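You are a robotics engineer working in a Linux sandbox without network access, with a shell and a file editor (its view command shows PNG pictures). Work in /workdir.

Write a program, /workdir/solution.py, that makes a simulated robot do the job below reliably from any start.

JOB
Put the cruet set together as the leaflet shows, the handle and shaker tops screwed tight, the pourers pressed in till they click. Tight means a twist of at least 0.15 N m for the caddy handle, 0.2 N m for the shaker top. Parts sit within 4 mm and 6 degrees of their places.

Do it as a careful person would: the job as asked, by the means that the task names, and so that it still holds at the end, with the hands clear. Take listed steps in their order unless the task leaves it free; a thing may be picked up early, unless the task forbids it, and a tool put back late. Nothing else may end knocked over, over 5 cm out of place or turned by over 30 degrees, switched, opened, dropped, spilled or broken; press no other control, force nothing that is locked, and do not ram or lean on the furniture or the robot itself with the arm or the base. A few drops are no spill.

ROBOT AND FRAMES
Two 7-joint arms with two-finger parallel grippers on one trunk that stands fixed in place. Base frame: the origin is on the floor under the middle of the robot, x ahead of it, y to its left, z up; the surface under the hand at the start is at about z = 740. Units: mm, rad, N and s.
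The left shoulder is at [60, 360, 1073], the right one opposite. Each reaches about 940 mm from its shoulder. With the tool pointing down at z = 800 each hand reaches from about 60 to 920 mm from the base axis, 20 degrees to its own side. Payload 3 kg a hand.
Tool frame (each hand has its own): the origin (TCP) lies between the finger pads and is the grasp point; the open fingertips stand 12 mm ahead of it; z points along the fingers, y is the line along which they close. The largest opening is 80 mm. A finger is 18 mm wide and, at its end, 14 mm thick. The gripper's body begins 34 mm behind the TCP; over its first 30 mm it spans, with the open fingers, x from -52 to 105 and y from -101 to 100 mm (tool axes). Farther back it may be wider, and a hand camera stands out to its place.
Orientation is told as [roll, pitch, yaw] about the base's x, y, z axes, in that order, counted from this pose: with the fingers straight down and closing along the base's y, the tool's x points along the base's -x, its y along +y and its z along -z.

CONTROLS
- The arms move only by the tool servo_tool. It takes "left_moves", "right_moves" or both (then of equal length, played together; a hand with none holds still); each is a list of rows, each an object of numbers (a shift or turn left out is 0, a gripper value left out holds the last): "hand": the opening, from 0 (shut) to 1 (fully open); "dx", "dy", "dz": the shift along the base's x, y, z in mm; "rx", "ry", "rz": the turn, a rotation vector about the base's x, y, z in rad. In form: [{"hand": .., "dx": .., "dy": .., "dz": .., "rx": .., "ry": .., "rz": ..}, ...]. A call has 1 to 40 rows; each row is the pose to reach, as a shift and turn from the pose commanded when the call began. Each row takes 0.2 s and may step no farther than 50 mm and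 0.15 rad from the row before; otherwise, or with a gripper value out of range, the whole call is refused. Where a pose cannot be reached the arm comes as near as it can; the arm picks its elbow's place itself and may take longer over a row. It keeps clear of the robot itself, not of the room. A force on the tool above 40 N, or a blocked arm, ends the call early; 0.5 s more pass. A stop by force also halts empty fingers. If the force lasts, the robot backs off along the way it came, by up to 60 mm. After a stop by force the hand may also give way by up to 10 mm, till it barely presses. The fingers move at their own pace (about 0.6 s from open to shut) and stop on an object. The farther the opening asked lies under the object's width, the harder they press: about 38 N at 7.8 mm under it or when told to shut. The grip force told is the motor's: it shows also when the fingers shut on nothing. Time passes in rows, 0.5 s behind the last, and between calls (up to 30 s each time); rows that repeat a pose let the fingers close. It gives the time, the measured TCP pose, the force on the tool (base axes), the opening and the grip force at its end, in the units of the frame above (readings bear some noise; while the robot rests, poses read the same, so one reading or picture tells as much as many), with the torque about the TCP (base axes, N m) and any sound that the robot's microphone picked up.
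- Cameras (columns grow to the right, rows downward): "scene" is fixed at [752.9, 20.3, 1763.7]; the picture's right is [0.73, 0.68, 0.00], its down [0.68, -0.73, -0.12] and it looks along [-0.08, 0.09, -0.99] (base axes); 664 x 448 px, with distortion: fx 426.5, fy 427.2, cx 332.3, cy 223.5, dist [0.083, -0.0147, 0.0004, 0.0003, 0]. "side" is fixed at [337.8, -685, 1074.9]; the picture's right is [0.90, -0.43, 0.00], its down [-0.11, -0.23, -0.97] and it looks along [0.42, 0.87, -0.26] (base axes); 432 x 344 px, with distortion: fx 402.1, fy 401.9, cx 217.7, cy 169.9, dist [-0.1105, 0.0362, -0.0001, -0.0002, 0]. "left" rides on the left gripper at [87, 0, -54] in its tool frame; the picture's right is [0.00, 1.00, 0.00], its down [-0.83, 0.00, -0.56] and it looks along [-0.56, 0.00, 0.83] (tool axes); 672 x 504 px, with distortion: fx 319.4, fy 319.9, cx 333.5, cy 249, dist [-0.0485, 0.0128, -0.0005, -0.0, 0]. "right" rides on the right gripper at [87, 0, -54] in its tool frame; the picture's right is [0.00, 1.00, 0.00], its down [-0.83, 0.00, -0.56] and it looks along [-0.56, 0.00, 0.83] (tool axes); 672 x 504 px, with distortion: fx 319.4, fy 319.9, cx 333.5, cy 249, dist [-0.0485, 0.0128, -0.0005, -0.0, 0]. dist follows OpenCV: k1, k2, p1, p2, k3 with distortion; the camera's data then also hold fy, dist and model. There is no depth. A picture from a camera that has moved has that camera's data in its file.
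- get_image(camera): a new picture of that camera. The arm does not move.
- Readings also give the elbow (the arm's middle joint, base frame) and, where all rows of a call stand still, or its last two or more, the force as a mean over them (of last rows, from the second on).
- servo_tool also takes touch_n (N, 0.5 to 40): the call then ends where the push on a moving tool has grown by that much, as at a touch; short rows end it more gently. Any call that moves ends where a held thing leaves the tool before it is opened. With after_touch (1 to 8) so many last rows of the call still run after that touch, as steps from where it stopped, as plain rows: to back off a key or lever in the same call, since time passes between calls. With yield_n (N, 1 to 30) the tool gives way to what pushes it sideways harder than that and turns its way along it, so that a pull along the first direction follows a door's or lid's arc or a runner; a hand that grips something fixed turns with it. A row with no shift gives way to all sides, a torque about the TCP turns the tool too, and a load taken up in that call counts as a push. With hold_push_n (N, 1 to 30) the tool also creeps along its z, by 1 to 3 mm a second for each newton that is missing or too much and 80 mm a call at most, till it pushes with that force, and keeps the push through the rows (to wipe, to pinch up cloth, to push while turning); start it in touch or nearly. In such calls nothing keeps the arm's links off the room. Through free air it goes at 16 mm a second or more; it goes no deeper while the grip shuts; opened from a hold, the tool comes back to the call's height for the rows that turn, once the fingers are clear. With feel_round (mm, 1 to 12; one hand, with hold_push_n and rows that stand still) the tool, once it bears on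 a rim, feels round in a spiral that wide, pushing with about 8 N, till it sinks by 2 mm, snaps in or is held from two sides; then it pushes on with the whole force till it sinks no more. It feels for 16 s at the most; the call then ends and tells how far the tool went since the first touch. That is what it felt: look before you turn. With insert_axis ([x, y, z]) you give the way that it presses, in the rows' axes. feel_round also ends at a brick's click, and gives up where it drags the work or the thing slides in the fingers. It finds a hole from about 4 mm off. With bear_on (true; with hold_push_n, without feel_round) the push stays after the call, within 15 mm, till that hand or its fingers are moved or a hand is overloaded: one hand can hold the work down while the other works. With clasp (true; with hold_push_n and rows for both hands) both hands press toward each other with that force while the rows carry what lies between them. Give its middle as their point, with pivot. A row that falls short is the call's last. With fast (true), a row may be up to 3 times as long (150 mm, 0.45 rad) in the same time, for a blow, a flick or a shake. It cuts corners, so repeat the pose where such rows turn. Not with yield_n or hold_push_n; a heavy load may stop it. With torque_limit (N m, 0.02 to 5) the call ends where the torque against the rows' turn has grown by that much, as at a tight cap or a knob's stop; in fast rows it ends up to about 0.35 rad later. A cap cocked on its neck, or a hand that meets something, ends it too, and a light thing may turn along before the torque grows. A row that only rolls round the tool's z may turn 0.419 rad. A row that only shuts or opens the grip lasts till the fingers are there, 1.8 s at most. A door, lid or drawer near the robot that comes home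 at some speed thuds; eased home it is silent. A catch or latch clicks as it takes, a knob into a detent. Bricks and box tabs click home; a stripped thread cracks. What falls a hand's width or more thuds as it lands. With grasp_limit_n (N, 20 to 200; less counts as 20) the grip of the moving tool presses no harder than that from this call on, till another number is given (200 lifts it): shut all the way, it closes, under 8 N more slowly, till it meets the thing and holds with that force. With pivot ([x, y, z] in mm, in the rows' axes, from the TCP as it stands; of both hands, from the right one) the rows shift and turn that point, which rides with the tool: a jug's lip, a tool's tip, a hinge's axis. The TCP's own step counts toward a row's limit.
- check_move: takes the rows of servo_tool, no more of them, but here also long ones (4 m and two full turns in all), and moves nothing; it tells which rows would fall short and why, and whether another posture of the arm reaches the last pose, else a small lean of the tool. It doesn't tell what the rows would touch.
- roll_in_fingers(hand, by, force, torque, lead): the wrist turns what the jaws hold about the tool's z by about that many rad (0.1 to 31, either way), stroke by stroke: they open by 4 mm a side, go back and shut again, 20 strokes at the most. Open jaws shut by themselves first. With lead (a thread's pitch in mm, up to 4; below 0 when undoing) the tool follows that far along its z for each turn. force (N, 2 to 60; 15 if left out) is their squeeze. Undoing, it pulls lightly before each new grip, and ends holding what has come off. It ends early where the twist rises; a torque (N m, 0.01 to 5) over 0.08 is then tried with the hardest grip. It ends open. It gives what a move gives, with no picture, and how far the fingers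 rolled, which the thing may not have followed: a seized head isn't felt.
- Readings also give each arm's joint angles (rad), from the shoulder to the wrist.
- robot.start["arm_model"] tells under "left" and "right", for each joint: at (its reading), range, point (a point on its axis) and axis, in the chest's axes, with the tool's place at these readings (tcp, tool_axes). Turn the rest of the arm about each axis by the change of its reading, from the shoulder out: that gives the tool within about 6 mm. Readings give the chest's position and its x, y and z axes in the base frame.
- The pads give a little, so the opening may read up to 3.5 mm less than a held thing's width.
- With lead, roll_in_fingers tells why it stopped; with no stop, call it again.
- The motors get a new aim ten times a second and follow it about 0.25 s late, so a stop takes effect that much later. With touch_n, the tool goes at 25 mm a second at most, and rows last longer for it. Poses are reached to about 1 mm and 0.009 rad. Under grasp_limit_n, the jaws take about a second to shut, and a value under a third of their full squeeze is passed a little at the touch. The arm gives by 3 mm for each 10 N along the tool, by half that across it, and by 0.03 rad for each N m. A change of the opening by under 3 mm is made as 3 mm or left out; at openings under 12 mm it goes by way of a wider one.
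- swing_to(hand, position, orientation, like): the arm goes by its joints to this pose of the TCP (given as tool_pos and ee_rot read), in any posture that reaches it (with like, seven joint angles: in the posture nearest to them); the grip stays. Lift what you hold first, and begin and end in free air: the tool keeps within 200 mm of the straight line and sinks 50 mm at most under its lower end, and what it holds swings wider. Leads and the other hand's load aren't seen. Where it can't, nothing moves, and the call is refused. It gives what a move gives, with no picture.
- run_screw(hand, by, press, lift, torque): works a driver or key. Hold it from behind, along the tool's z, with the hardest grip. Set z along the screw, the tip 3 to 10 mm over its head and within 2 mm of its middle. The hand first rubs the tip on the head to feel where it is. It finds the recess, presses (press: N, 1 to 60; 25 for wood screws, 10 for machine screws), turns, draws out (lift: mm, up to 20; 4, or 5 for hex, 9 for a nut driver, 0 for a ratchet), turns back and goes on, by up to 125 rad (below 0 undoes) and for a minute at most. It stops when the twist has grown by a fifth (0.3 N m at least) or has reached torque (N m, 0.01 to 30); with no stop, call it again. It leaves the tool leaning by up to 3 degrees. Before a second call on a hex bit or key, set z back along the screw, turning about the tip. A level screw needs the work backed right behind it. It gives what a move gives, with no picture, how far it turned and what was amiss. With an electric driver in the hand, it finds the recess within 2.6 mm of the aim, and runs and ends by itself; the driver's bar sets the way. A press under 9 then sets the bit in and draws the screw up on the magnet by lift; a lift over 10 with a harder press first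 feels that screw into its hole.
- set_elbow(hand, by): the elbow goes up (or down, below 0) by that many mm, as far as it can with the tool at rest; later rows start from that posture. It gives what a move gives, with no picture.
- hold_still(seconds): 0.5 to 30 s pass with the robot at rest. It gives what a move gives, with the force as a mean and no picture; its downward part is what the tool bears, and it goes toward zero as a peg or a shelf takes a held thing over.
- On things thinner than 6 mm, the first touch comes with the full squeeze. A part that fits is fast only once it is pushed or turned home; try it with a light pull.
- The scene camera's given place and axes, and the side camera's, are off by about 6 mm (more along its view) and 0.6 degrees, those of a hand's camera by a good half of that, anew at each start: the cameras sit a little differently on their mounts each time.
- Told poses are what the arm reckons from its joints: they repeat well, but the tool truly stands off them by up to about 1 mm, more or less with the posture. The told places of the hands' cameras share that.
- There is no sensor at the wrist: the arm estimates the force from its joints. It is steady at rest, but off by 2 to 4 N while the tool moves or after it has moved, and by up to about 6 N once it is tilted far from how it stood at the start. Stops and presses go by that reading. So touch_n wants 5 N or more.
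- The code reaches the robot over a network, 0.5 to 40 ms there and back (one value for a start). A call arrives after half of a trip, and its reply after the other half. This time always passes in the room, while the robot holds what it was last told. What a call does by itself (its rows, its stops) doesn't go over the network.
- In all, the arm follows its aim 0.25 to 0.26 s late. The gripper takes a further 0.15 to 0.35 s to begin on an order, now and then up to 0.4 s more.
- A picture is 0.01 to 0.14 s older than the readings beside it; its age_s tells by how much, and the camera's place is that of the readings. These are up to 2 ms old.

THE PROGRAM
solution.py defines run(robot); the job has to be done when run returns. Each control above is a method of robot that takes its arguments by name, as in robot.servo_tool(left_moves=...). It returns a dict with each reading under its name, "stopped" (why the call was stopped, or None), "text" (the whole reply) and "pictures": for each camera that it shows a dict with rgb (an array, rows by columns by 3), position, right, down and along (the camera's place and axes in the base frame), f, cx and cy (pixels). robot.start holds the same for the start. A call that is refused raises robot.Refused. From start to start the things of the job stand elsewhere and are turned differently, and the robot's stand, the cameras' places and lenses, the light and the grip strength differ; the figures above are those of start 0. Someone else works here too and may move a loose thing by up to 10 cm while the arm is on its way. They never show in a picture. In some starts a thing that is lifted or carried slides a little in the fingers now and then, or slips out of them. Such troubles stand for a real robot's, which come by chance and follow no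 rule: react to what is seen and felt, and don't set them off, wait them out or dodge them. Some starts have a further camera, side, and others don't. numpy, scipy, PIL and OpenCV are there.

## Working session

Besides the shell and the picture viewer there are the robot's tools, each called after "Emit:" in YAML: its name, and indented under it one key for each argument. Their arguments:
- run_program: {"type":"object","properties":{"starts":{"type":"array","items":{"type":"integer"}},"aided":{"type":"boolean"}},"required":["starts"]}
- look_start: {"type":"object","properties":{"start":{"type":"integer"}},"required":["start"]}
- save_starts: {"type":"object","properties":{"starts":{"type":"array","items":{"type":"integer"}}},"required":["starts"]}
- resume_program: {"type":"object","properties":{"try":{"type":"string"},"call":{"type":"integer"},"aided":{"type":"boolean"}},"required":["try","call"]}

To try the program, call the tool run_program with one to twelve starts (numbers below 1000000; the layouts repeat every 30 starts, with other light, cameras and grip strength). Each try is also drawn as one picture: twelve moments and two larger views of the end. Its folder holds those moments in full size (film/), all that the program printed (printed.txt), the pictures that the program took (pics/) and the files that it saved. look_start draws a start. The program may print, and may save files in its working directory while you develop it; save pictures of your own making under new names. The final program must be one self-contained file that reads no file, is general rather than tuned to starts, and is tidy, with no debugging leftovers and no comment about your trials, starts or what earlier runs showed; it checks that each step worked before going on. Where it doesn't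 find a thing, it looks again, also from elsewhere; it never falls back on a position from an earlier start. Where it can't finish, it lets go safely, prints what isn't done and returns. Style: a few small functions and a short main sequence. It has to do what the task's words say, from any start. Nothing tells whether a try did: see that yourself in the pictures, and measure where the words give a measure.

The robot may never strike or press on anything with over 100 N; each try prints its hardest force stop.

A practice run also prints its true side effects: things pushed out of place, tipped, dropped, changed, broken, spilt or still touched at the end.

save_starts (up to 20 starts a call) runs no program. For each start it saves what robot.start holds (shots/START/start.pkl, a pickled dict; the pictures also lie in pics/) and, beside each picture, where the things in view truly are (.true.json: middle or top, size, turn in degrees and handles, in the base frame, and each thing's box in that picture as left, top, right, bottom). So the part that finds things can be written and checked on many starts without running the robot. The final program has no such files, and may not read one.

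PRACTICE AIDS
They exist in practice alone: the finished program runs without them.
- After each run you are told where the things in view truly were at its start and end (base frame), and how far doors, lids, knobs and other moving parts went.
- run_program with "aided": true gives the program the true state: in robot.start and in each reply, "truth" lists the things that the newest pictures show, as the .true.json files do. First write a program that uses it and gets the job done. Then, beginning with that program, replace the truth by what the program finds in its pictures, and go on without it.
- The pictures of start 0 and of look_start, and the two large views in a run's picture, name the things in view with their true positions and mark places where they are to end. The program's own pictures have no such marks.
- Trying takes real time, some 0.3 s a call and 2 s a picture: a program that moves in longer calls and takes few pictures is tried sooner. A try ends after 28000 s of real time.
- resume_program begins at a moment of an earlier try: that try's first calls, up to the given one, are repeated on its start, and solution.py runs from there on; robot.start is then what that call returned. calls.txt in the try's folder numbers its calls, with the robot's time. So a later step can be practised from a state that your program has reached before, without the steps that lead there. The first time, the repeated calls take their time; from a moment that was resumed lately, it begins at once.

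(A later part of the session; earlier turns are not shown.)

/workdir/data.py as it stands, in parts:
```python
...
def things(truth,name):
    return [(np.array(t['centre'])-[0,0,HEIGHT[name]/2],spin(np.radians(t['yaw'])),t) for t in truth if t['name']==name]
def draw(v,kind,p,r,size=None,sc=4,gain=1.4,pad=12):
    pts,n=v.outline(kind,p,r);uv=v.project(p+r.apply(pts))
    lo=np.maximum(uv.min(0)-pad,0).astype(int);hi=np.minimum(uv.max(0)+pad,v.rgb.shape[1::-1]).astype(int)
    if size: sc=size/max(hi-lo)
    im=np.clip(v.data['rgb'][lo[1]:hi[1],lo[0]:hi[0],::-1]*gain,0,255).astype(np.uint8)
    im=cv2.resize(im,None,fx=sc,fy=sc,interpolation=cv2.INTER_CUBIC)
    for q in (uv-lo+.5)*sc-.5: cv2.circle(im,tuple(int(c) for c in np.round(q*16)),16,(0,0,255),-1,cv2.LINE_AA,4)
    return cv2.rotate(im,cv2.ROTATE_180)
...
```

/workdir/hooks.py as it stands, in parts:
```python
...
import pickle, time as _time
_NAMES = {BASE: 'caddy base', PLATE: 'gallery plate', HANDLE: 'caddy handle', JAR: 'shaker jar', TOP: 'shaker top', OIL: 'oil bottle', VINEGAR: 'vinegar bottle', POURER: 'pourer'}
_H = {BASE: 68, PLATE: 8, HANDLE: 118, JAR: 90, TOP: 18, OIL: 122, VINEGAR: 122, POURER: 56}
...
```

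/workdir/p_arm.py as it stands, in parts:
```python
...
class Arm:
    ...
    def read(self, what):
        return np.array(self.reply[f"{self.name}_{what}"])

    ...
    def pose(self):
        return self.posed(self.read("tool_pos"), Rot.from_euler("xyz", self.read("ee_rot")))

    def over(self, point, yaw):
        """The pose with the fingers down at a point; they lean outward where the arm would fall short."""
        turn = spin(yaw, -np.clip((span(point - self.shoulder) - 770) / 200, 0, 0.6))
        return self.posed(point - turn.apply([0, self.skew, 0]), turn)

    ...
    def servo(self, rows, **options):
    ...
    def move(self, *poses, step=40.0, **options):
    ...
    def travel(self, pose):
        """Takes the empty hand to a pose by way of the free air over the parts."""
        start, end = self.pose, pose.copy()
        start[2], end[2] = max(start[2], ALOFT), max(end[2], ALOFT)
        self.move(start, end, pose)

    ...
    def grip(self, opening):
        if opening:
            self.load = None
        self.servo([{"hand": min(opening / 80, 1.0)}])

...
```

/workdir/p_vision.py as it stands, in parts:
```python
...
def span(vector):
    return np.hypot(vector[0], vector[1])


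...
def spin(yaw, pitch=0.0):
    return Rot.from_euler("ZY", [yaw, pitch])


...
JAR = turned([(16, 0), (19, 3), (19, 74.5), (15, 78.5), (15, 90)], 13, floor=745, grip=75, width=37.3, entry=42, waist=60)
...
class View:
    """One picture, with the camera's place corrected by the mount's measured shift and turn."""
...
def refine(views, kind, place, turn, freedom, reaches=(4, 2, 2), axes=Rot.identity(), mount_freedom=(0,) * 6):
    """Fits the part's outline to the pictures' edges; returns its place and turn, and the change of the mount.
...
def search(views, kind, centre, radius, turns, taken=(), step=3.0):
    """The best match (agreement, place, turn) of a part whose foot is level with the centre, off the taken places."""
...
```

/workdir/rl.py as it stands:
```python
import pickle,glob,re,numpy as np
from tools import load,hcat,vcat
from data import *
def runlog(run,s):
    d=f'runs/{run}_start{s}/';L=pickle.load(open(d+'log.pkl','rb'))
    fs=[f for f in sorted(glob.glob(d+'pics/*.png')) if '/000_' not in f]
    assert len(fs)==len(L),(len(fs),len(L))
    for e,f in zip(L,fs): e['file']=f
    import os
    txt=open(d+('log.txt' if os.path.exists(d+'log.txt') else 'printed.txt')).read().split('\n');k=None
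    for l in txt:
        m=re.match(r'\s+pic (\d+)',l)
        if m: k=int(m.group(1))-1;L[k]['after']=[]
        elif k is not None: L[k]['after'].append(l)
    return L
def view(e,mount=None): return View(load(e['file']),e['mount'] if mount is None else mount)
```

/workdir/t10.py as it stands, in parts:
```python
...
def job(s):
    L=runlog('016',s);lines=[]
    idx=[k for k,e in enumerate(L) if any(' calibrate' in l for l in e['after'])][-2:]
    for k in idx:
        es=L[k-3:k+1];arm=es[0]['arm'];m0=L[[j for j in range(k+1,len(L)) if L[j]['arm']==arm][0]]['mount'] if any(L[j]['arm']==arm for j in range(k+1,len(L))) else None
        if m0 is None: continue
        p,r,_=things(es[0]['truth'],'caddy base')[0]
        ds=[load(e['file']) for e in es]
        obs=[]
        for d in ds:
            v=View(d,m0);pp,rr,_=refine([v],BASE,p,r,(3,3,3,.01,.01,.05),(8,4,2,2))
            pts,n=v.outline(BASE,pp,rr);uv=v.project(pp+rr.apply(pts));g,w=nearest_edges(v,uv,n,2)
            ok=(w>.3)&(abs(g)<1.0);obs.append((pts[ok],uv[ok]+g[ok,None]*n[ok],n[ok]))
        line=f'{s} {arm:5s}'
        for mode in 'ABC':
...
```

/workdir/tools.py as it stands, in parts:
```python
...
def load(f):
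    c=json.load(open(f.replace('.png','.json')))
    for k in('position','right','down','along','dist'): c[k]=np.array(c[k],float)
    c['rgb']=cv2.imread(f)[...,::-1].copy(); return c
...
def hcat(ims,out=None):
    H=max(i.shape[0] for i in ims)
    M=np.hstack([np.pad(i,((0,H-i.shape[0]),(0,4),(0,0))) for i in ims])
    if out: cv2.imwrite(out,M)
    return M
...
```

```bash
cd /workdir && python3 - <<'EOF'
import re,glob,numpy as np
seqs=[]
for f in glob.glob('runs/016_*/printed.txt'):
    cur=[]
    for l in open(f):
        if 'align' in l: cur.append([float(x) for x in re.search(r'\[(.*)\]',l).group(1).split()][:2])
        elif 'set_down' in l:
            cur.append([float(x) for x in re.search(r'\[(.*)\]',l).group(1).split()][:2]);seqs.append(np.array(cur));cur=[]
a=np.vstack([np.c_[s[:-2],s[1:-1]] for s in seqs if len(s)>2]);print(len(a),'first std',np.std([s[0] for s in seqs],0),'later',a[:,2:].std(0),'corr',np.corrcoef(a[:,0],a[:,2])[0,1],np.corrcoef(a[:,1],a[:,3])[0,1])
b=np.array([[*s[-2],*s[-1]] for s in seqs]);print(len(b),'last align',b[:,:2].mean(0),b[:,:2].std(0),'sink',b[:,2:].mean(0),b[:,2:].std(0),'change',(b[:,2:]-b[:,:2]).std(0))
EOF
grep -h "stroke" runs/016_start0/printed.txt | cut -c1-120; grep -h "stroke" runs/016_start[356]/printed.txt | awk '$3>9' | cut -c1-120
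```

```text
92 first std [0.46444837 0.44501435] later [0.46963385 0.41845532] corr -0.4821404708004735 -0.44055001173344555
65 last align [ 0.03476923 -0.02307692] [0.36998174 0.26422556] sink [0.25969231 0.05307692] [0.41280269 0.46746756] change [0.44155015 0.41652664]
   stroke 228.1 9 2.99 [447.4  106.6  910.8    0.     0.01  -1.49] [2.7 5.6 9.4] [-0.12  0.18  0.09]
   stroke 244.9 9 3.0 [449.9  106.3  905.4    0.    -0.    -1.49] [1.8 7.2 9. ] [-0.04  0.06  0.03]
   stroke 260.2 9 3.0 [453.  102.  904.9   0.   -0.   -1.5] [ 4.7 -1.1  6.1] [-0.33  0.37  0.16]
   stroke 276.8 9 2.99 [452.7 101.4 905.2  -0.    0.   -1.5] [-2.7  4.6  8.6] [-0.04  0.22 -0.16]
   stroke 292.6 9 3.0 [454.   100.8  905.5   -0.     0.01  -1.5 ] [-2.   5.7  8.3] [ 0.09  0.36 -0.08]
   stroke 308.3 9 3.0 [454.6  98.5 905.2  -0.    0.   -1.5] [-4.3  2.2  8.6] [-0.24  0.1   0.04]
   stroke 325.5 9 3.0 [460.    96.7  905.2   -0.01   0.    -1.5 ] [0.9 0.2 0.2] [-0.22  0.18  0.22]
   stroke 362.8 9 3.0 [462.7  96.  906.7  -0.   -0.   -1.5] [3.2 4.6 8.5] [-0.09  0.28 -0.05]
   stroke 378.2 9 3.0 [466.1   95.6  904.4    0.01   0.    -1.5 ] [4.  7.2 9.1] [-0.38  0.29  0.18]
   stroke 393.5 9 2.99 [467.4  94.5 904.9  -0.   -0.   -1.5] [1.4 5.3 6.4] [-0.17  0.    0.08]
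   stroke 408.9 9 3.0 [469.    92.8  904.1    0.    -0.    -1.49] [0.8 1.1 7.6] [-0.18  0.47 -0.02]
   stroke 421.6 9 0.87 [468.4   90.5  905.2    0.01   0.01   0.63] [-0.3  0.   1.1] [0.12 0.13 0.06]
   stroke 431.4 15 3.0 [469.6   90.1  905.1   -0.    -0.    -1.49] [-8.3  3.3 14.8] [-0.16  0.05  0.01]
   stroke 445.4 15 1.51 [470.2   88.8  904.9   -0.     0.    -0.01] [0.5 2.1 1.5] [-0.08  0.23  0.06]
   stroke 453.4 15 0.02 [471.1   87.   904.9    0.     0.01   1.49] [ 2.1 -1.9 -0.3] [-0.06 -0.01  0.05]
   stroke 632.3 9 1.1 [525.1   80.9  854.3    0.01  -0.    -0.71] [ 0.6  0.2 10. ] [-0.13 -0.24 -0.06]
   stroke 642.2 9 1.1 [523.9   81.6  849.4   -0.    -0.    -0.71] [-0.1  0.8  9.4] [ 0.17 -0.39  0.03]
   stroke 651.6 9 1.09 [525.2   81.5  849.9    0.01   0.01  -0.71] [-1.8  0.7  6.7] [-0.21 -0.33 -0.05]
   stroke 660.6 9 1.1 [525.1   81.4  849.4    0.01  -0.01  -0.71] [-0.7  0.2  7. ] [ 0.18 -0.36  0.16]
   stroke 669.6 9 1.1 [525.3   81.3  850.3    0.    -0.    -0.71] [0.5 1.3 5.8] [ 0.15 -0.4   0.  ]
   stroke 678.6 9 1.1 [525.3   81.   850.1    0.01   0.    -0.71] [ 0.2 -1.3  8.7] [ 0.18 -0.09  0.04]
   stroke 688.8 9 1.1 [525.7   80.3  850.     0.01   0.    -0.71] [0.7 0.8 8.8] [ 0.1  -0.22 -0.05]
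   stroke 698.4 9 1.1 [525.3   80.2  848.1   -0.01   0.    -0.71] [0.6 2.4 6.7] [-0.1  -0.18 -0.07]
   stroke 709.3 20 1.09 [525.7   80.9  849.4    0.01  -0.    -0.71] [-1.8  2.2 19.4] [-0.12 -0.2   0.07]
   stroke 719.7 20 1.09 [525.8  81.6 846.7  -0.    0.   -0.7] [-3.7  2.7 22.2] [-0.29 -0.28  0.15]
   stroke 729.8 20 0.62 [526.3   80.2  850.3    0.01  -0.    -0.24] [-1.1  0.3  1.7] [-0.13 -0.35 -0.11]
   stroke 737.5 20 0.28 [526.3   80.6  849.9    0.     0.     0.12] [0.2 1.1 0.7] [-0.19 -0.15 -0.09]
   stroke 796.5 9 1.1 [416.2   97.4  853.9   -0.01  -0.01   2.44] [ 0.2 -1.1  8.4] [-0.11 -0.3   0.  ]
   stroke 805.3 9 1.1 [417.    98.2  851.3   -0.01   0.     2.44] [-0.1  0.1  8.8] [-0.11 -0.15 -0.01]
   stroke 815.0 9 1.1 [416.1   97.9  850.8   -0.     0.01   2.44] [1.1 1.3 7.8] [-0.12 -0.26 -0.01]
   stroke 825.7 9 1.1 [416.5   99.2  851.    -0.    -0.     2.44] [0.8 0.1 9. ] [ 0.07 -0.28 -0.02]
   stroke 836.1 9 0.64 [415.2   97.6  851.2   -0.01   0.     2.89] [ 1.2  0.8 -0.7] [-0.06 -0.27 -0.02]
   stroke 843.4 20 1.1 [416.    98.7  850.1   -0.01   0.     2.44] [-0.4 -1.3 18.7] [ 0.02 -0.08 -0.04]
   stroke 854.4 20 1.1 [416.    99.1  849.1   -0.    -0.     2.44] [-2.8 -1.1 20.2] [-0.15 -0.19 -0.13]
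   stroke 864.8 20 1.1 [416.1   99.   850.9   -0.01   0.     2.43] [-0.9 -0.3 18.2] [-0.16 -0.19  0.01]
   stroke 876.1 20 1.1 [415.9   99.8  850.8   -0.01   0.     2.44] [-1.5 -0.6 21.1] [-0.22 -0.22 -0.1 ]
   stroke 884.5 20 0.43 [417.1  98.9 850.9  -0.    0.    3.1] [-1.2 -0.5  3. ] [-0.24 -0.28 -0.05]
   stroke 892.1 20 0.34 [417.6   99.1  850.7    0.     0.     3.19] [-1.3 -0.2  0.9] [ 0.07 -0.32 -0.1 ]
   stroke 426.5 15 0.28 [400.1  -26.   906.1    0.     0.     1.22] [ 0.3 -0.2  1.1] [0.04 0.07 0.05]
   stroke 433.6 15 0.37 [399.8  -27.2  906.2    0.     0.     1.12] [2.2 1.4 0.8] [0.03 0.08 0.12]
   stroke 685.7 20 1.1 [455.3 -30.9 850.6   0.    0.   -0.7] [ 0.3 -0.8 21. ] [0.   0.   0.17]
   stroke 695.3 20 0.4 [455.7  -31.4  851.2    0.     0.    -0.01] [ 1.1 -1.1  2.3] [ 0.11  0.12 -0.07]
   stroke 702.0 20 0.34 [455.7  -31.2  850.7    0.    -0.     0.05] [0.7 0.6 3. ] [-0.2   0.22  0.06]
   stroke 844.6 20 1.1 [345.2  -13.   852.    -0.     0.     2.42] [-1.2 -0.6 18.1] [-0.08 -0.13  0.12]
   stroke 855.7 20 1.09 [344.4  -13.7  851.4   -0.    -0.     2.43] [ 0.6 -1.5 18.9] [0.1  0.   0.04]
   stroke 865.8 20 0.64 [345.3  -14.2  851.9   -0.     0.     2.88] [ 0.1 -1.9  1.9] [0.2  0.12 0.03]
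   stroke 875.5 20 1.09 [344.5  -12.9  851.     0.     0.     2.43] [-0.3 -4.  20. ] [-0.06  0.33  0.2 ]
   stroke 885.2 20 0.43 [344.5  -14.   851.8   -0.01   0.01   3.08] [ 0.9 -2.3  3.4] [0.04 0.09 0.08]
   stroke 463.3 15 0.07 [417.5  102.5  905.5    0.     0.     1.43] [-3.4  0.   0.7] [ 0.13 -0.08  0.08]
   stroke 469.2 15 0.05 [418.2  103.2  905.6   -0.     0.01   1.45] [ 1.7 -0.5 -0.4] [ 0.08  0.1  -0.11]
   stroke 815.4 20 0.82 [471.2   90.1  849.3    0.     0.    -0.53] [-1.4 -1.1  1.2] [ 0.11 -0.17  0.16]
   stroke 823.6 20 0.43 [472.    90.1  849.2    0.     0.    -0.15] [-1.  -0.6 -0.5] [ 0.06 -0.17  0.17]
   stroke 963.5 20 1.09 [365.3  122.4  850.2   -0.    -0.     2.31] [-3.9 -1.3 19.8] [ 0.01 -0.02  0.21]
   stroke 974.1 20 1.09 [365.6  121.9  846.1   -0.     0.     2.31] [-3.2 -2.9 17.8] [ 0.02 -0.15  0.26]
   stroke 983.1 20 0.05 [366.3  121.3  850.5    0.     0.     3.35] [-1.2 -0.3  1.6] [ 0.06 -0.13  0.09]
   stroke 989.5 20 0.08 [365.4  121.5  850.4    0.     0.01   3.33] [-0.7 -0.4  0.2] [-0.01 -0.23  0.23]
   stroke 440.6 15 0.06 [494.8  -16.8  905.3    0.    -0.     1.45] [ 2.4  0.1 -0.1] [0.06 0.29 0.16]
   stroke 446.2 15 0.32 [495.3  -18.2  903.8   -0.01   0.     1.18] [ 2.1  0.  -1.3] [-0.01  0.42  0.17]
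   stroke 684.6 20 1.1 [552.4  -19.4  848.9   -0.    -0.    -0.62] [-5.4 -2.8 20.4] [ 0.02 -0.25  0.25]
   stroke 695.9 20 0.73 [552.6  -20.6  850.6   -0.     0.    -0.26] [-1.3 -0.2  4.1] [ 0.01 -0.13 -0.11]
   stroke 704.4 20 1.1 [552.7  -19.9  848.8    0.    -0.    -0.62] [-0.5 -2.2 16.5] [ 0.01 -0.18 -0.04]
   stroke 714.0 20 1.1 [552.2  -19.6  846.5   -0.    -0.    -0.62] [-3.9 -5.6 20.4] [0.14 0.02 0.19]
   stroke 723.2 20 0.14 [552.1  -19.   847.7    0.    -0.     0.33] [-0.8  0.7 -0.6] [ 0.19 -0.15  0.08]
   stroke 851.9 20 1.1 [442.7  -10.6  850.6   -0.     0.     2.53] [-2.3 -3.3 15.4] [ 0.19 -0.21  0.18]
   stroke 862.1 20 1.02 [442.6  -10.8  850.2    0.     0.     2.61] [-1.2 -1.   1.6] [ 0.14 -0.06  0.01]
   stroke 869.1 20 0.11 [442.1  -10.3  850.8   -0.     0.     3.53] [-1.5 -0.8  2.5] [ 0.03 -0.13  0.16]
```

```bash
cd /workdir && cat > t12.py <<'EOF'
from rl import *
import sys
run=sys.argv[1]
for s in sys.argv[2:]:
    L=runlog(run,s);cur=None;out=''
    for e in L:
        if cur and e['truth']:
            nm,host=('caddy handle','caddy base') if cur=='handle' else ('shaker top','shaker jar')
            T=[t for t in e['truth'] if t['name']==nm and t['centre'][2]>830]
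            p=[q for q in e['parts'] if q[0]==cur][0][1]
            if T:
                t=min(T,key=lambda t:span(np.array(t['centre'])-p));H=[h for h in e['truth'] if h['name']==host and span(np.array(h['centre'])-t['centre'])<5]
                if H:
                    rel=t['yaw']-H[0]['yaw']
                    if prev is None: tot=0
                    else: tot+=(prev[0]-rel+60)%360-60
                    if prev is None or rel!=prev[0] or pend: out+=f" {pend}{tot:.0f}({0 if prev is None else (prev[1]-H[0]['yaw']+180)%360-180:.0f})"
                    prev=(rel,H[0]['yaw']);pend=''
        for l in e['after']:
            if l.startswith('====='):
                n=' '.join(l.split()[1:-1]);cur=n if n[:3] in('top','han') else None;prev=None;pend=''
                if cur: out+=f'\n{s} {cur[:18]}:'
            if 'stroke' in l: pend=f'[{l.split()[2]}N {np.degrees(float(l.split()[3])):.0f}]'
    print(out,end='')
EOF
python3 t12.py 016 0 3 5 6
```

```text
0 handle: 0(0) [9N 171]169(2) [9N 172]338(3) [9N 172]505(5) [9N 171]676(0) [9N 172]849(-1) [9N 172]1022(-1) [9N 172]1191(3) [9N 172]1362(1) [9N 172]1532(2) [9N 171]1703(1) [9N 172]1874(1) [9N 50]1923(0) [15N 172]2096(-1) [15N 87]2184(-2) [15N 1]2187(-4)
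0 top of the first j: 0(0) [9N 63]58(5) [9N 63]118(3) [9N 62]179(2) [9N 63]240(2) [9N 63]302(1) [9N 63]364(1) [9N 63]426(1) [9N 63]486(3) [20N 62]539(10) [20N 62]540(61) [20N 36]540(35) [20N 16]540(15)
0 top of the second : 0(0) 179(41) [9N 63]243(0) [9N 63]303(3) [9N 63]363(3) [9N 63]421(5) [9N 37]458(0) [20N 63]517(3) [20N 63]577(1) [20N 63]636(3) [20N 63]697(2) [20N 25]710(10) [20N 19]710(12)
3 handle: 0(0) [9N 172]170(3) [9N 172]341(0) [9N 172]513(1) [9N 172]683(2) [9N 171]852(2) [9N 172]1023(1) [9N 172]1195(0) [9N 171]1369(-3) [9N 172]1537(4) [9N 172]1708(1) [9N 172]1875(4) [9N 171]2048(-1) [9N 117]2163(-2) [15N 16]2172(-1) [15N 21]2177(-1)
3 top of the first j: 0(0) [9N 63]61(1) [9N 63]123(1) [9N 63]184(2) [9N 63]243(4) [9N 63]305(2) [9N 62]365(2) [9N 63]427(1) [9N 63]489(1) [20N 63]533(18) [20N 23]540(16) [20N 19]540(17)
3 top of the second : 0(0) 181(115) [9N 63]238(6) [9N 63]300(1) [9N 63]361(2) [9N 63]423(2) [9N 63]483(3) [9N 63]544(2) [9N 63]604(3) [9N 63]664(3) [20N 63]708(18) [20N 62]712(58) [20N 37]712(36) [20N 62]715(59) [20N 25]715(25)
5 handle: 0(0) [9N 172]169(3) [9N 172]337(3) [9N 172]507(2) [9N 172]677(2) [9N 172]847(2) [9N 171]1018(1) [9N 172]1187(3) [9N 172]1357(2) [9N 171]1527(1) [9N 171]1698(1) [9N 172]1868(2) [9N 172]2037(2) [9N 142]2181(-2) [15N 4]2182(-3) [15N 3]2184(-3)
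5 top of the first j: 0(0) [9N 64]59(4) [9N 62]117(4) [9N 63]180(0) [9N 63]241(2) [9N 63]303(1) [9N 64]365(2) [9N 62]426(1) [9N 63]486(3) [20N 47]533(-1) [20N 25]540(17)
5 top of the second : 0(0) 181(147) [9N 63]243(1) [9N 63]304(2) [9N 63]365(2) [9N 63]427(1) [9N 63]488(2) [9N 63]549(1) [9N 63]611(1) [9N 63]674(0) [20N 62]714(23) [20N 62]715(52) [20N 3]716(1) [20N 5]717(1)
6 handle: 0(0) [9N 171]170(1) [9N 171]342(0) [9N 171]512(2) [9N 172]683(1) [9N 171]853(1) [9N 172]1025(0) [9N 172]1197(0) [9N 171]1367(1) [9N 171]1539(0) [9N 172]1708(2) [9N 171]1880(0) [9N 172]2051(1) [9N 122]2174(-1) [15N 3]2177(-4) [15N 18]2186(-1)
6 top of the first j: 0(0) [9N 63]55(8) [9N 63]117(1) [9N 63]177(3) [9N 63]238(2) [9N 62]300(1) [9N 28]328(-1) [20N 63]391(1) [20N 42]433(-1) [20N 63]494(1) [20N 63]540(14) [20N 8]540(3)
6 top of the second : 0(0) 176(151) [9N 63]237(2) [9N 63]299(1) [9N 63]360(2) [9N 63]421(2) [9N 63]480(4) [9N 62]541(2) [9N 54]597(-1) [20N 63]659(1) [20N 58]707(10) [20N 6]708(5)
```

```bash
cd /workdir && grep -n " 88[0-9]\.\| 89[0-9]\." runs/016_start3/calls.txt; grep -n " 86[0-9]\.\| 87[0-9]\." runs/016_start6/calls.txt; grep -h "grasp handle" runs/016_start*/printed.txt | awk '{print $NF}' | tr '\n' ' '
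cat > e11.py <<'EOF'

def rel(robot, arm):
    T = robot.get_image(camera=arm.name)['truth']
    p = arm.pose[:3]
    t, j = (min((t for t in T if t['name'] == n), key=lambda t: span(np.array(t['centre']) - p)) for n in ('shaker top', 'shaker jar'))
    return np.array(t['centre']), (t['yaw'] - j['yaw']) % 360, j['yaw']

def run(robot):
    arm = Arm(robot, 'right')
    arm.reply = robot.hold_still(seconds=.5)
    yaw = 3.5
    for push, limit in [(20, 1.0), (20, 1.0), (25, 1.0), (25, 1.0), (30, 1.0), (30, 1.0)] + [(25, l) for l in (.3, .35, .4, .45, .5, .55) * 3]:
        arm.grip(50)
        c, r0, j0 = rel(robot, arm)
        arm.move(arm.over(np.array([*c[:2], 852.0]), yaw))
        arm.grip(0)
        before = arm.pose
        arm.reply = robot.servo_tool(right_moves=[{'rz': -a} for a in (0, 0, 0, 0, .14, .28, .42, .56)], hold_push_n=push, torque_limit=limit)
        out = f"{push} {limit} turned {before[5] - arm.pose[5]:.2f} z {arm.pose[2]} F {arm.read('ft_force')} M {arm.read('moment')[2]} g {arm.read('finger_force')} {(arm.reply['stopped'] or '')[30:60]} {[l for l in arm.reply['text'].split(chr(10)) if 'heard' in l]}"
        f = arm.read('ft_force')[2]
        if f > 4: arm.servo([{'dz': .35 * float(f)}])
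        c, r1, j1 = rel(robot, arm)
        print(out, 'rel', r0, r1, 'jar', (j0 - j1) % 360)
EOF
sed 's/^log = print.*/log = lambda *a: None/' p_vision.py | cat - p_arm.py e11.py > solution.py
```

```text
491:491 880.9 s servo_tool
492:492 882.5 s servo_tool
493:493 885.2 s servo_tool
494:494 886.1 s servo_tool
495:495 887.4 s servo_tool
496:496 892.8 s servo_tool
497:497 894.9 s servo_tool
498:498 896.0 s servo_tool
499:499 896.0 s get_image
500:500 899.4 s servo_tool
501:501 899.4 s get_image
468:468 862.1 s servo_tool
469:469 863.3 s servo_tool
470:470 865.6 s servo_tool
471:471 865.6 s get_image
472:472 867.4 s servo_tool
473:473 869.1 s servo_tool
474:474 870.3 s servo_tool
475:475 871.6 s servo_tool
476:476 876.9 s servo_tool
38.1 38.0 43.5 43.0 43.1 43.1 43.5 36.7 35.2 31.1 31.8 31.9 29.7 27.5 27.8 28.2 28.1 
```

Emit:
resume_program:
  try: "runs/016_start6"
  call: 473
  aided: true

```text
start 6: the program ran to its end; ended at 1023 s after 150 calls; force stops 2, the hardest at 42 N; side effects: cruet jar is still touched; cruet top is still touched; picture: runs/017_start6/film.png
truly, at the start (base frame, mm): caddy base middle [732.0, -46.0, 774.0], turned 1.0 degrees; gallery plate middle [710.0, 240.0, 759.0], turned -90.0 degrees; oil bottle middle [805.0, -217.0, 806.0], turned 93.0 degrees; vinegar bottle middle [811.0, -317.0, 806.0], turned 93.0 degrees; shaker jar middle [730.0, -221.0, 790.0], turned 93.0 degrees; shaker jar middle [736.0, -321.0, 790.0], turned 93.0 degrees; caddy handle middle [817.0, 133.0, 804.0], turned 90.0 degrees; pourer middle [818.0, 285.0, 775.0], turned 90.0 degrees; pourer middle [818.0, 210.0, 775.0], turned 90.0 degrees; shaker top middle [660.0, -225.0, 754.0], turned 93.0 degrees; shaker top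 middle [665.0, -325.0, 754.0], turned 93.0 degrees; grey bottle tray middle [735.0, -271.0, 747.0], turned -87.0 degrees; grey caddy tray middle [735.0, 215.0, 750.0], turned -90.0 degrees
truly, at the end (base frame, mm): caddy base middle [496.0, -14.0, 774.0], turned 40.0 degrees; gallery plate middle [496.0, -14.0, 794.0], turned -51.0 degrees; oil bottle middle [805.0, -217.0, 806.0], turned 93.0 degrees; vinegar bottle middle [811.0, -317.0, 806.0], turned 93.0 degrees; shaker jar middle [552.0, -19.0, 801.0], turned 90.0 degrees; shaker jar middle [442.0, -8.0, 801.0], turned 0.0 degrees; caddy handle middle [496.0, -14.0, 857.0], turned 146.0 degrees; pourer middle [818.0, 285.0, 775.0], turned 90.0 degrees; pourer middle [818.0, 210.0, 775.0], turned 90.0 degrees; shaker top middle [552.0, -19.0, 844.0], turned -93.0 degrees; shaker top middle [442.0, -8.0, 844.0], turned -179.0 degrees; grey caddy tray middle [735.0, 215.0, 750.0], turned -90.0 degrees; grey bottle tray middle [735.0, -271.0, 747.0], turned -87.0 degrees
4 21. ] M 0.25 g 29.3  [] rel 182.0 182.0 jar 30.0
25 1.0 turned 0.04 z 852.2 F [-1.7  0.5  0.7] M 0.03 g 29.4  the force on the tool passed  [] rel 181.0 181.0 jar 2.0
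30 1.0 turned 0.55 z 846.1 F [-4.4 -4.4 29.2] M 0.35 g 28.9  [] rel 181.0 181.0 jar 25.0
30 1.0 turned 0.50 z 846.2 F [-1.5 -1.2  3. ] M -0.18 g 28.9  the force on the tool passed  [] rel 181.0 181.0 jar 23.0
25 0.3 turned 0.03 z 849.5 F [-0.9  0.6  0. ] M -0.15 g 29.6  the torque grew by the amount [] rel 181.0 181.0 jar 358.0
25 0.35 turned 0.10 z 851.3 F [ 0.  -0.1  0.2] M 0.06 g 28.9  the torque grew by the amount [] rel 181.0 182.0 jar 0.0
25 0.4 turned 0.45 z 848.4 F [-0.5  0.5 -0.8] M 0.12 g 28.7  the torque grew by the amount [] rel 182.0 181.0 jar 12.0
25 0.45 turned 0.11 z 850.4 F [-1.  -0.3  2.2] M 0.01 g 28.8  the torque grew by the amount [] rel 181.0 181.0 jar 6.0
25 0.5 turned 0.39 z 851.2 F [-1.   0.6  0.8] M 0.05 g 28.8  the torque grew by the amount [] rel 181.0 182.0 jar 18.0
25 0.55 turned 0.54 z 846.4 F [-0.7 -1.8  1.8] M 0.05 g 28.9  the torque grew by the amount [] rel 182.0 181.0 jar 24.0
25 0.3 turned 0.03 z 849.1 F [-1.1  0.4 -0.7] M 0.09 g 28.7  the torque grew by the amount [] rel 181.0 181.0 jar 356.0
25 0.35 turned 0.15 z 850.5 F [-1.2  0.2  0.9] M -0.02 g 27.9  the torque grew by the amount [] rel 181.0 181.0 jar 0.0
25 0.4 turned 0.27 z 848.4 F [-0.3 -1.8 -0.2] M -0.1 g 27.4  the torque grew by the amount [] rel 181.0 181.0 jar 5.0
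25 0.45 turned 0.25 z 850.0 F [-1.6 -0.6 -0.1] M -0.02 g 29.4  the torque grew by the amount [] rel 181.0 181.0 jar 7.0
25 0.5 turned 0.29 z 849.4 F [-1.6  0.1  0.3] M -0.02 g 29.1  the torque grew by the amount [] rel 181.0 181.0 jar 12.0
25 0.55 turned 0.29 z 850.9 F [-1.6 -0.6  1.5] M 0.02 g 28.6  the torque grew by the amount [] rel 181.0 181.0 jar 10.0
25 0.3 turned 0.03 z 849.2 F [-0.4 -0.1 -0.3] M 0.04 g 29.1  the torque grew by the amount [] rel 181.0 181.0 jar 359.0
25 0.35 turned 0.05 z 849.4 F [-1.2  0.7  0.2] M 0.01 g 29.0  the torque grew by the amount [] rel 181.0 182.0 jar 358.0
25 0.4 turned 0.32 z 850.0 F [-2.  -0.8  1.2] M 0.01 g 28.2  the torque grew by the amount [] rel 181.0 181.0 jar 10.0
25 0.45 turned 0.15 z 848.4 F [-1.2  0.6 -0.9] M 0.1 g 29.4  the torque grew by the amount [] rel 181.0 182.0 jar 5.0
25 0.5 turned 0.30 z 850.2 F [-0.7 -0.5  2.1] M 0.03 g 29.5  the torque grew by the amount [] rel 182.0 181.0 jar 17.0
25 0.55 turned 0.55 z 846.1 F [-5.4 -2.6 24.4] M 0.14 g 27.2  [] rel 181.0 181.0 jar 20.0
```

```bash
cd /workdir; head -5 runs/017_start6/printed.txt; python3 - <<'EOF'
from rl import *
for s in (0,3,5,6):
    L=runlog('016',s);on=False
    for k,e in enumerate(L):
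        if any('skew' in l for l in e['after']) and any('measure top' in l for l in e['after']):
            for q in (k,k+1):
                print(s,q,[(t['name'][7:],t['centre'],t['yaw']) for t in L[q]['truth'] if t['name'] in('shaker top','shaker jar') and span(np.array(t['centre'])-L[q]['pose'][:3])<8])
EOF
```

```text
20 1.0 turned 0.55 z 850.7 F [-5.8 -7.5 23.5] M 0.19 g 29.2  [] rel 190.0 182.0 jar 24.0
20 1.0 turned 0.56 z 852.1 F [-2.7 -2.1 18.6] M 0.1 g 29.1  [] rel 182.0 181.0 jar 31.0
25 1.0 turned 0.56 z 848.6 F [-2.9 -1.4 21. ] M 0.25 g 29.3  [] rel 182.0 182.0 jar 30.0
25 1.0 turned 0.04 z 852.2 F [-1.7  0.5  0.7] M 0.03 g 29.4  the force on the tool passed  [] rel 181.0 181.0 jar 2.0
30 1.0 turned 0.55 z 846.1 F [-4.4 -4.4 29.2] M 0.35 g 28.9  [] rel 181.0 181.0 jar 25.0
0 94 [('jar', [525.0, 81.0, 801.0], 110.0), ('top', [525.0, 81.0, 882.0], 110.0)]
0 95 [('jar', [525.0, 80.0, 801.0], 105.0), ('top', [525.0, 80.0, 847.0], 47.0)]
0 115 [('jar', [417.0, 97.0, 801.0], -70.0), ('top', [415.0, 96.0, 869.0], -69.0)]
0 116 [('jar', [417.0, 98.0, 801.0], -70.0), ('top', [417.0, 98.0, 847.0], -133.0)]
3 89 [('jar', [456.0, -31.0, 801.0], 110.0), ('top', [456.0, -30.0, 861.0], 111.0)]
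3 90 [('jar', [456.0, -31.0, 801.0], 109.0), ('top', [456.0, -31.0, 847.0], 49.0)]
3 109 [('jar', [347.0, -14.0, 801.0], -70.0), ('top', [345.0, -13.0, 869.0], -70.0)]
3 110 [('jar', [347.0, -14.0, 801.0], -76.0), ('top', [347.0, -14.0, 847.0], -133.0)]
5 108 [('jar', [471.0, 90.0, 801.0], 106.0), ('top', [472.0, 90.0, 859.0], 107.0)]
5 109 [('jar', [471.0, 90.0, 801.0], 102.0), ('top', [472.0, 89.0, 848.0], 44.0)]
5 127 [('jar', [366.0, 120.0, 801.0], -74.0), ('top', [364.0, 119.0, 868.0], -74.0)]
5 128 [('jar', [365.0, 121.0, 801.0], -75.0), ('top', [365.0, 121.0, 847.0], -137.0)]
6 89 [('jar', [551.0, -21.0, 801.0], 123.0), ('top', [552.0, -19.0, 883.0], 121.0)]
6 90 [('jar', [551.0, -20.0, 801.0], 115.0), ('top', [551.0, -20.0, 847.0], 58.0)]
6 109 [('jar', [442.0, -12.0, 801.0], -60.0), ('top', [441.0, -10.0, 868.0], -58.0)]
6 110 [('jar', [443.0, -12.0, 801.0], -62.0), ('top', [443.0, -12.0, 847.0], -121.0)]
```

```bash
cd /workdir && cat > e11.py <<'EOF'

def rel(robot, arm, names):
    T = robot.get_image(camera=arm.name)['truth']
    p = arm.pose[:3]
    t, j = (min((t for t in T if t['name'] == n), key=lambda t: span(np.array(t['centre']) - p)) for n in names)
    return np.array(t['centre']), (t['yaw'] - j['yaw']) % 360, j['yaw']

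def series(robot, arm, names, yaw, z, w, todo):
    for push, limit, sign in todo:
        arm.grip(w)
        c, r0, j0 = rel(robot, arm, names)
        arm.move(arm.over(np.array([*c[:2], z]), yaw - (sign < 0) * .56))
        arm.grip(0)
        before = arm.pose
        arm.reply = robot.servo_tool(right_moves=[{'rz': -a * sign} for a in (0, 0, 0, 0, 0, 0, .14, .28, .42, .56)], hold_push_n=push, torque_limit=limit)
        out = f"{push} {limit} turned {np.degrees(before[5] - arm.pose[5]):.0f} F {arm.read('ft_force')[2]} M {arm.read('moment')[2]} {(arm.reply['stopped'] or '')[34:45]} {[l for l in arm.reply['text'].split(chr(10)) if 'heard' in l]}"
        f = arm.read('ft_force')[2]
        if f > 4: arm.servo([{'dz': .35 * float(f)}])
        c, r1, j1 = rel(robot, arm, names)
        print(out, 'rel', r0, r1, 'host', (j0 - j1 + 180) % 360 - 180)

def run(robot):
    arm = Arm(robot, 'right')
    arm.reply = robot.hold_still(seconds=.5)
    series(robot, arm, ('shaker top', 'shaker jar'), 3.5, 852, 50, [(p, 1.0, -1) for p in (4, 8, 12, 16, 20)] + [(p, 1.0, 1) for p in (4, 4, 8, 8, 8, 12, 12, 16, 16, 20, 20)] + [(p, 1.0, -1) for p in (8, 12, 16, 20)])
    arm.grip(50)
    arm.travel(arm.over(np.array([497., -15, 945]), 1.5))
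    series(robot, arm, ('caddy handle', 'caddy base'), 1.5, 906, 42, [(15, l, 1) for l in (.35, .35, .45, .45, .6, .6, .8, 1.0, 2.0)])
EOF
sed 's/^log = print.*/log = lambda *a: None/' p_vision.py | cat - p_arm.py e11.py > solution.py
```

```text
(no output)
```

Emit:
resume_program:
  try: "runs/016_start6"
  call: 473
  aided: true

```text
start 6: the program ran to its end; ended at 1095 s after 199 calls; force stops 0; side effects: cruet handle is still touched; picture: runs/018_start6/film.png
truly, at the start (base frame, mm): caddy base middle [732.0, -46.0, 774.0], turned 1.0 degrees; gallery plate middle [710.0, 240.0, 759.0], turned -90.0 degrees; oil bottle middle [805.0, -217.0, 806.0], turned 93.0 degrees; vinegar bottle middle [811.0, -317.0, 806.0], turned 93.0 degrees; shaker jar middle [730.0, -221.0, 790.0], turned 93.0 degrees; shaker jar middle [736.0, -321.0, 790.0], turned 93.0 degrees; caddy handle middle [817.0, 133.0, 804.0], turned 90.0 degrees; pourer middle [818.0, 285.0, 775.0], turned 90.0 degrees; pourer middle [818.0, 210.0, 775.0], turned 90.0 degrees; shaker top middle [660.0, -225.0, 754.0], turned 93.0 degrees; shaker top middle [665.0, -325.0, 754.0], turned 93.0 degrees; grey bottle tray middle [735.0, -271.0, 747.0], turned -87.0 degrees; grey caddy tray middle [735.0, 215.0, 750.0], turned -90.0 degrees
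truly, at the end (base frame, mm): caddy base middle [495.0, -17.0, 774.0], turned 55.0 degrees; gallery plate middle [496.0, -17.0, 794.0], turned -35.0 degrees; oil bottle middle [805.0, -217.0, 806.0], turned 93.0 degrees; vinegar bottle middle [811.0, -317.0, 806.0], turned 93.0 degrees; shaker jar middle [550.0, -7.0, 801.0], turned 105.0 degrees; shaker jar middle [442.0, -26.0, 801.0], turned -136.0 degrees; caddy handle middle [495.0, -17.0, 857.0], turned 153.0 degrees; pourer middle [818.0, 285.0, 775.0], turned 90.0 degrees; pourer middle [818.0, 210.0, 775.0], turned 90.0 degrees; shaker top middle [550.0, -7.0, 844.0], turned -77.0 degrees; shaker top middle [442.0, -26.0, 844.0], turned 50.0 degrees; grey caddy tray middle [735.0, 215.0, 750.0], turned -90.0 degrees; grey bottle tray middle [735.0, -271.0, 747.0], turned -87.0 degrees
4 1.0 turned -32 F 3.7 M -0.04  [] rel 190.0 190.0 host -32.0
8 1.0 turned -32 F 7.8 M -0.12  [] rel 190.0 190.0 host -32.0
12 1.0 turned -32 F 12.0 M -0.06  [] rel 190.0 191.0 host -29.0
16 1.0 turned -32 F 13.6 M -0.1  [] rel 191.0 190.0 host -30.0
20 1.0 turned -32 F 17.7 M -0.13  [] rel 190.0 191.0 host -27.0
4 1.0 turned 32 F 2.7 M 0.12  [] rel 191.0 191.0 host 32.0
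4 1.0 turned 32 F 1.9 M 0.13  [] rel 190.0 190.0 host 31.0
8 1.0 turned 32 F 8.8 M -0.15  [] rel 191.0 190.0 host 32.0
8 1.0 turned 32 F 7.0 M 0.09  [] rel 191.0 190.0 host 32.0
8 1.0 turned 32 F 9.8 M -0.14  [] rel 190.0 190.0 host 32.0
12 1.0 turned 32 F 9.5 M 0.24  [] rel 190.0 190.0 host 29.0
12 1.0 turned 32 F 13.1 M 0.11  [] rel 190.0 190.0 host 32.0
16 1.0 turned 32 F 14.5 M 0.12  [] rel 190.0 190.0 host 29.0
16 1.0 turned 32 F 12.7 M 0.17  [] rel 190.0 190.0 host 29.0
20 1.0 turned 32 F 20.9 M 0.18  [] rel 190.0 187.0 host 27.0
20 1.0 turned 32 F 18.5 M 0.22  [] rel 187.0 186.0 host 29.0
8 1.0 turned -32 F 8.2 M -0.24  [] rel 186.0 186.0 host -32.0
12 1.0 turned -32 F 12.5 M -0.12  [] rel 186.0 186.0 host -32.0
16 1.0 turned -32 F 15.3 M -0.1  [] rel 186.0 186.0 host -31.0
20 1.0 turned -32 F 18.2 M -0.17  [] rel 186.0 186.0 host -27.0
15 0.35 turned 2 F -0.2 M 0.18  torque gre [] rel 107.0 101.0 host -7.0
15 0.35 turned 11 F 0.5 M -0.02  torque gre [] rel 101.0 101.0 host -1.0
15 0.45 turned 31 F 12.7 M 0.35  [] rel 101.0 100.0 host 0.0
15 0.45 turned 2 F -0.1 M 0.11  torque gre [] rel 100.0 99.0 host -4.0
15 0.6 turned 22 F 0.4 M 0.12 e torque gr [] rel 100.0 100.0 host -6.0
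15 0.6 turned 31 F 11.7 M 0.38  [] rel 100.0 99.0 host 0.0
15 0.8 turned 32 F 14.3 M 0.29  [] rel 99.0 98.0 host 1.0
15 1.0 turned 31 F 12.6 M 0.25  [] rel 98.0 98.0 host 0.0
15 2.0 turned 31 F 10.3 M 0.22  [] rel 98.0 98.0 host 1.0
```

```bash
cd /workdir && grep -n "jar" runs/016_start4/printed.txt | grep -v "carry\|set_down" | cut -c1-130 | sed -n 3,40p; cat > t13.py <<'EOF'
from rl import *
ims=[]
for s,ks in ((4,None),(5,None)):
    L=runlog('016',s)
    ks=[k for k,e in enumerate(L) if any('measure first jar' in l or 'measure second jar' in l for l in e['after'])]
    ks=ks[1:4] if s==4 else ks[5:8]
    for k in ks:
        e=L[k];d=load(e['file']);v=View(d,e['mount'])
        p=min((t[0] for t in things(e['truth'],'shaker jar')),key=lambda p:span(p-e['pose'][:3]))
        pp,r,_=refine([v],JAR,p,spin(0),(3,3,0,0,0,0),(8,4,2))
        ims.append(draw(v,JAR,pp,r,size=520,gain=1.2))
hcat(ims[:6],'v/a.png')
EOF
python3 t13.py
```

```text
36: locate first jar 0.5 (array([ 675.38, -143.31,  746.66]),)
38: locate second jar 0.46 (array([ 677.56, -242.47,  744.19]),)
221:===== first jar 126.6
234: locate first jar 0.47 (array([ 678.07, -142.02,  743.84]),)
236:   measure first jar 0.55 [ 676.51 -142.47  743.65] [-1.55 -0.45 -0.19] [0. 0. 0.]
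237:     T first jar err [ 1.51 -0.47 -1.35] true [675.0, -142.0, 790.0] yaw 90.0 tilt 0
239:   measure first jar 0.65 [ 676.47 -142.45  743.79] [-0.05  0.02  0.14] [0. 0. 0.]
240:     T first jar err [ 1.47 -0.45 -1.21] true [675.0, -142.0, 790.0] yaw 90.0 tilt 0
242:   measure first jar 0.58 [ 676.18 -142.39  744.41] [-0.28  0.05  0.62] [0. 0. 0.]
243:     T first jar err [ 1.18 -0.39 -0.59] true [675.0, -142.0, 790.0] yaw 90.0 tilt 0
244: grasp first jar 482.4 [ 676.5 -142.5  818.9    0.     0.    -0. ] 37.4 34.4
248:   measure first jar 0.58 [498.86  97.26 807.  ] [ 0.21 -1.36  1.39] [-0.01 -0.6  -0.  ]
249:     T first jar err [ 0.52 -0.69  1.  ] true [498.0, 98.0, 851.0] yaw 110.0 tilt 0
261:   seat first jar 0.35 [ 1.04  0.14 -2.36] [ -0.32   0.31 -57.53] False False
265:     T first jar err [ 1.54 -1.11  0.71] true [497.0, 101.0, 801.0] yaw 109.0 tilt 0
266:Trouble: the first jar does not sit in its place
273:   seat first jar 0.35 [ 0.85  0.21 -1.86] [ -0.18   0.23 -57.39] True False
277:     T first jar err [ 2.13 -1.61 -1.22] true [497.0, 101.0, 801.0] yaw 109.0 tilt 0
279:   measure first jar 0.53 [498.85  99.79 754.2 ] [-0.27  0.4  -0.57] [0. 0. 0.]
280:     T first jar err [ 1.85 -1.21 -1.8 ] true [497.0, 101.0, 801.0] yaw 109.0 tilt 0
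282:   measure first jar 0.48 [499.5  100.06 752.58] [ 0.65  0.26 -1.62] [0. 0. 0.]
283:     T first jar err [ 2.5  -0.94 -3.42] true [497.0, 101.0, 801.0] yaw 109.0 tilt 0
285:   measure first jar 0.36 [499.85  99.81 752.06] [ 0.35 -0.24 -0.52] [0. 0. 0.]
286:     T first jar err [ 2.85 -1.19 -3.94] true [497.0, 101.0, 801.0] yaw 109.0 tilt 0
287: grasp first jar 529.6 [499.1  101.3  827.6   -0.     0.     0.33] 37.8 35.2
294:   seat first jar 0.34 [ 0.6   0.11 -2.49] [ -0.38   0.67 -57.49] False False
298:     T first jar err [ 2.85 -1.19 -3.94] true [497.0, 101.0, 801.0] yaw 109.0 tilt 0
299:Trouble: the first jar does not sit in its place
306:   seat first jar 0.34 [ 0.84  0.17 -1.8 ] [ -0.17   0.39 -57.49] True False
310:     T first jar err [ 2.02 -1.85 -1.5 ] true [497.0, 101.0, 801.0] yaw 109.0 tilt 0
312:   measure first jar 0.51 [498.94  99.51 753.81] [-0.08  0.36 -0.69] [0. 0. 0.]
313:     T first jar err [ 1.94 -1.49 -2.19] true [497.0, 101.0, 801.0] yaw 109.0 tilt 0
315:   measure first jar 0.47 [499.19  99.51 752.96] [ 0.25 -0.   -0.85] [0. 0. 0.]
316:     T first jar err [ 2.19 -1.49 -3.04] true [497.0, 101.0, 801.0] yaw 109.0 tilt 0
318:   measure first jar 0.35 [499.49  99.38 752.52] [ 0.29 -0.12 -0.44] [0. 0. 0.]
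319:     T first jar err [ 2.49 -1.62 -3.48] true [497.0, 101.0, 801.0] yaw 109.0 tilt 0
320: grasp first jar 559.6 [498.9  100.4  828.3   -0.     0.     0.34] 37.8 34.8
327:   seat first jar 0.34 [ 0.89 -0.08 -2.31] [ -0.29   0.12 -57.5 ] False False
```

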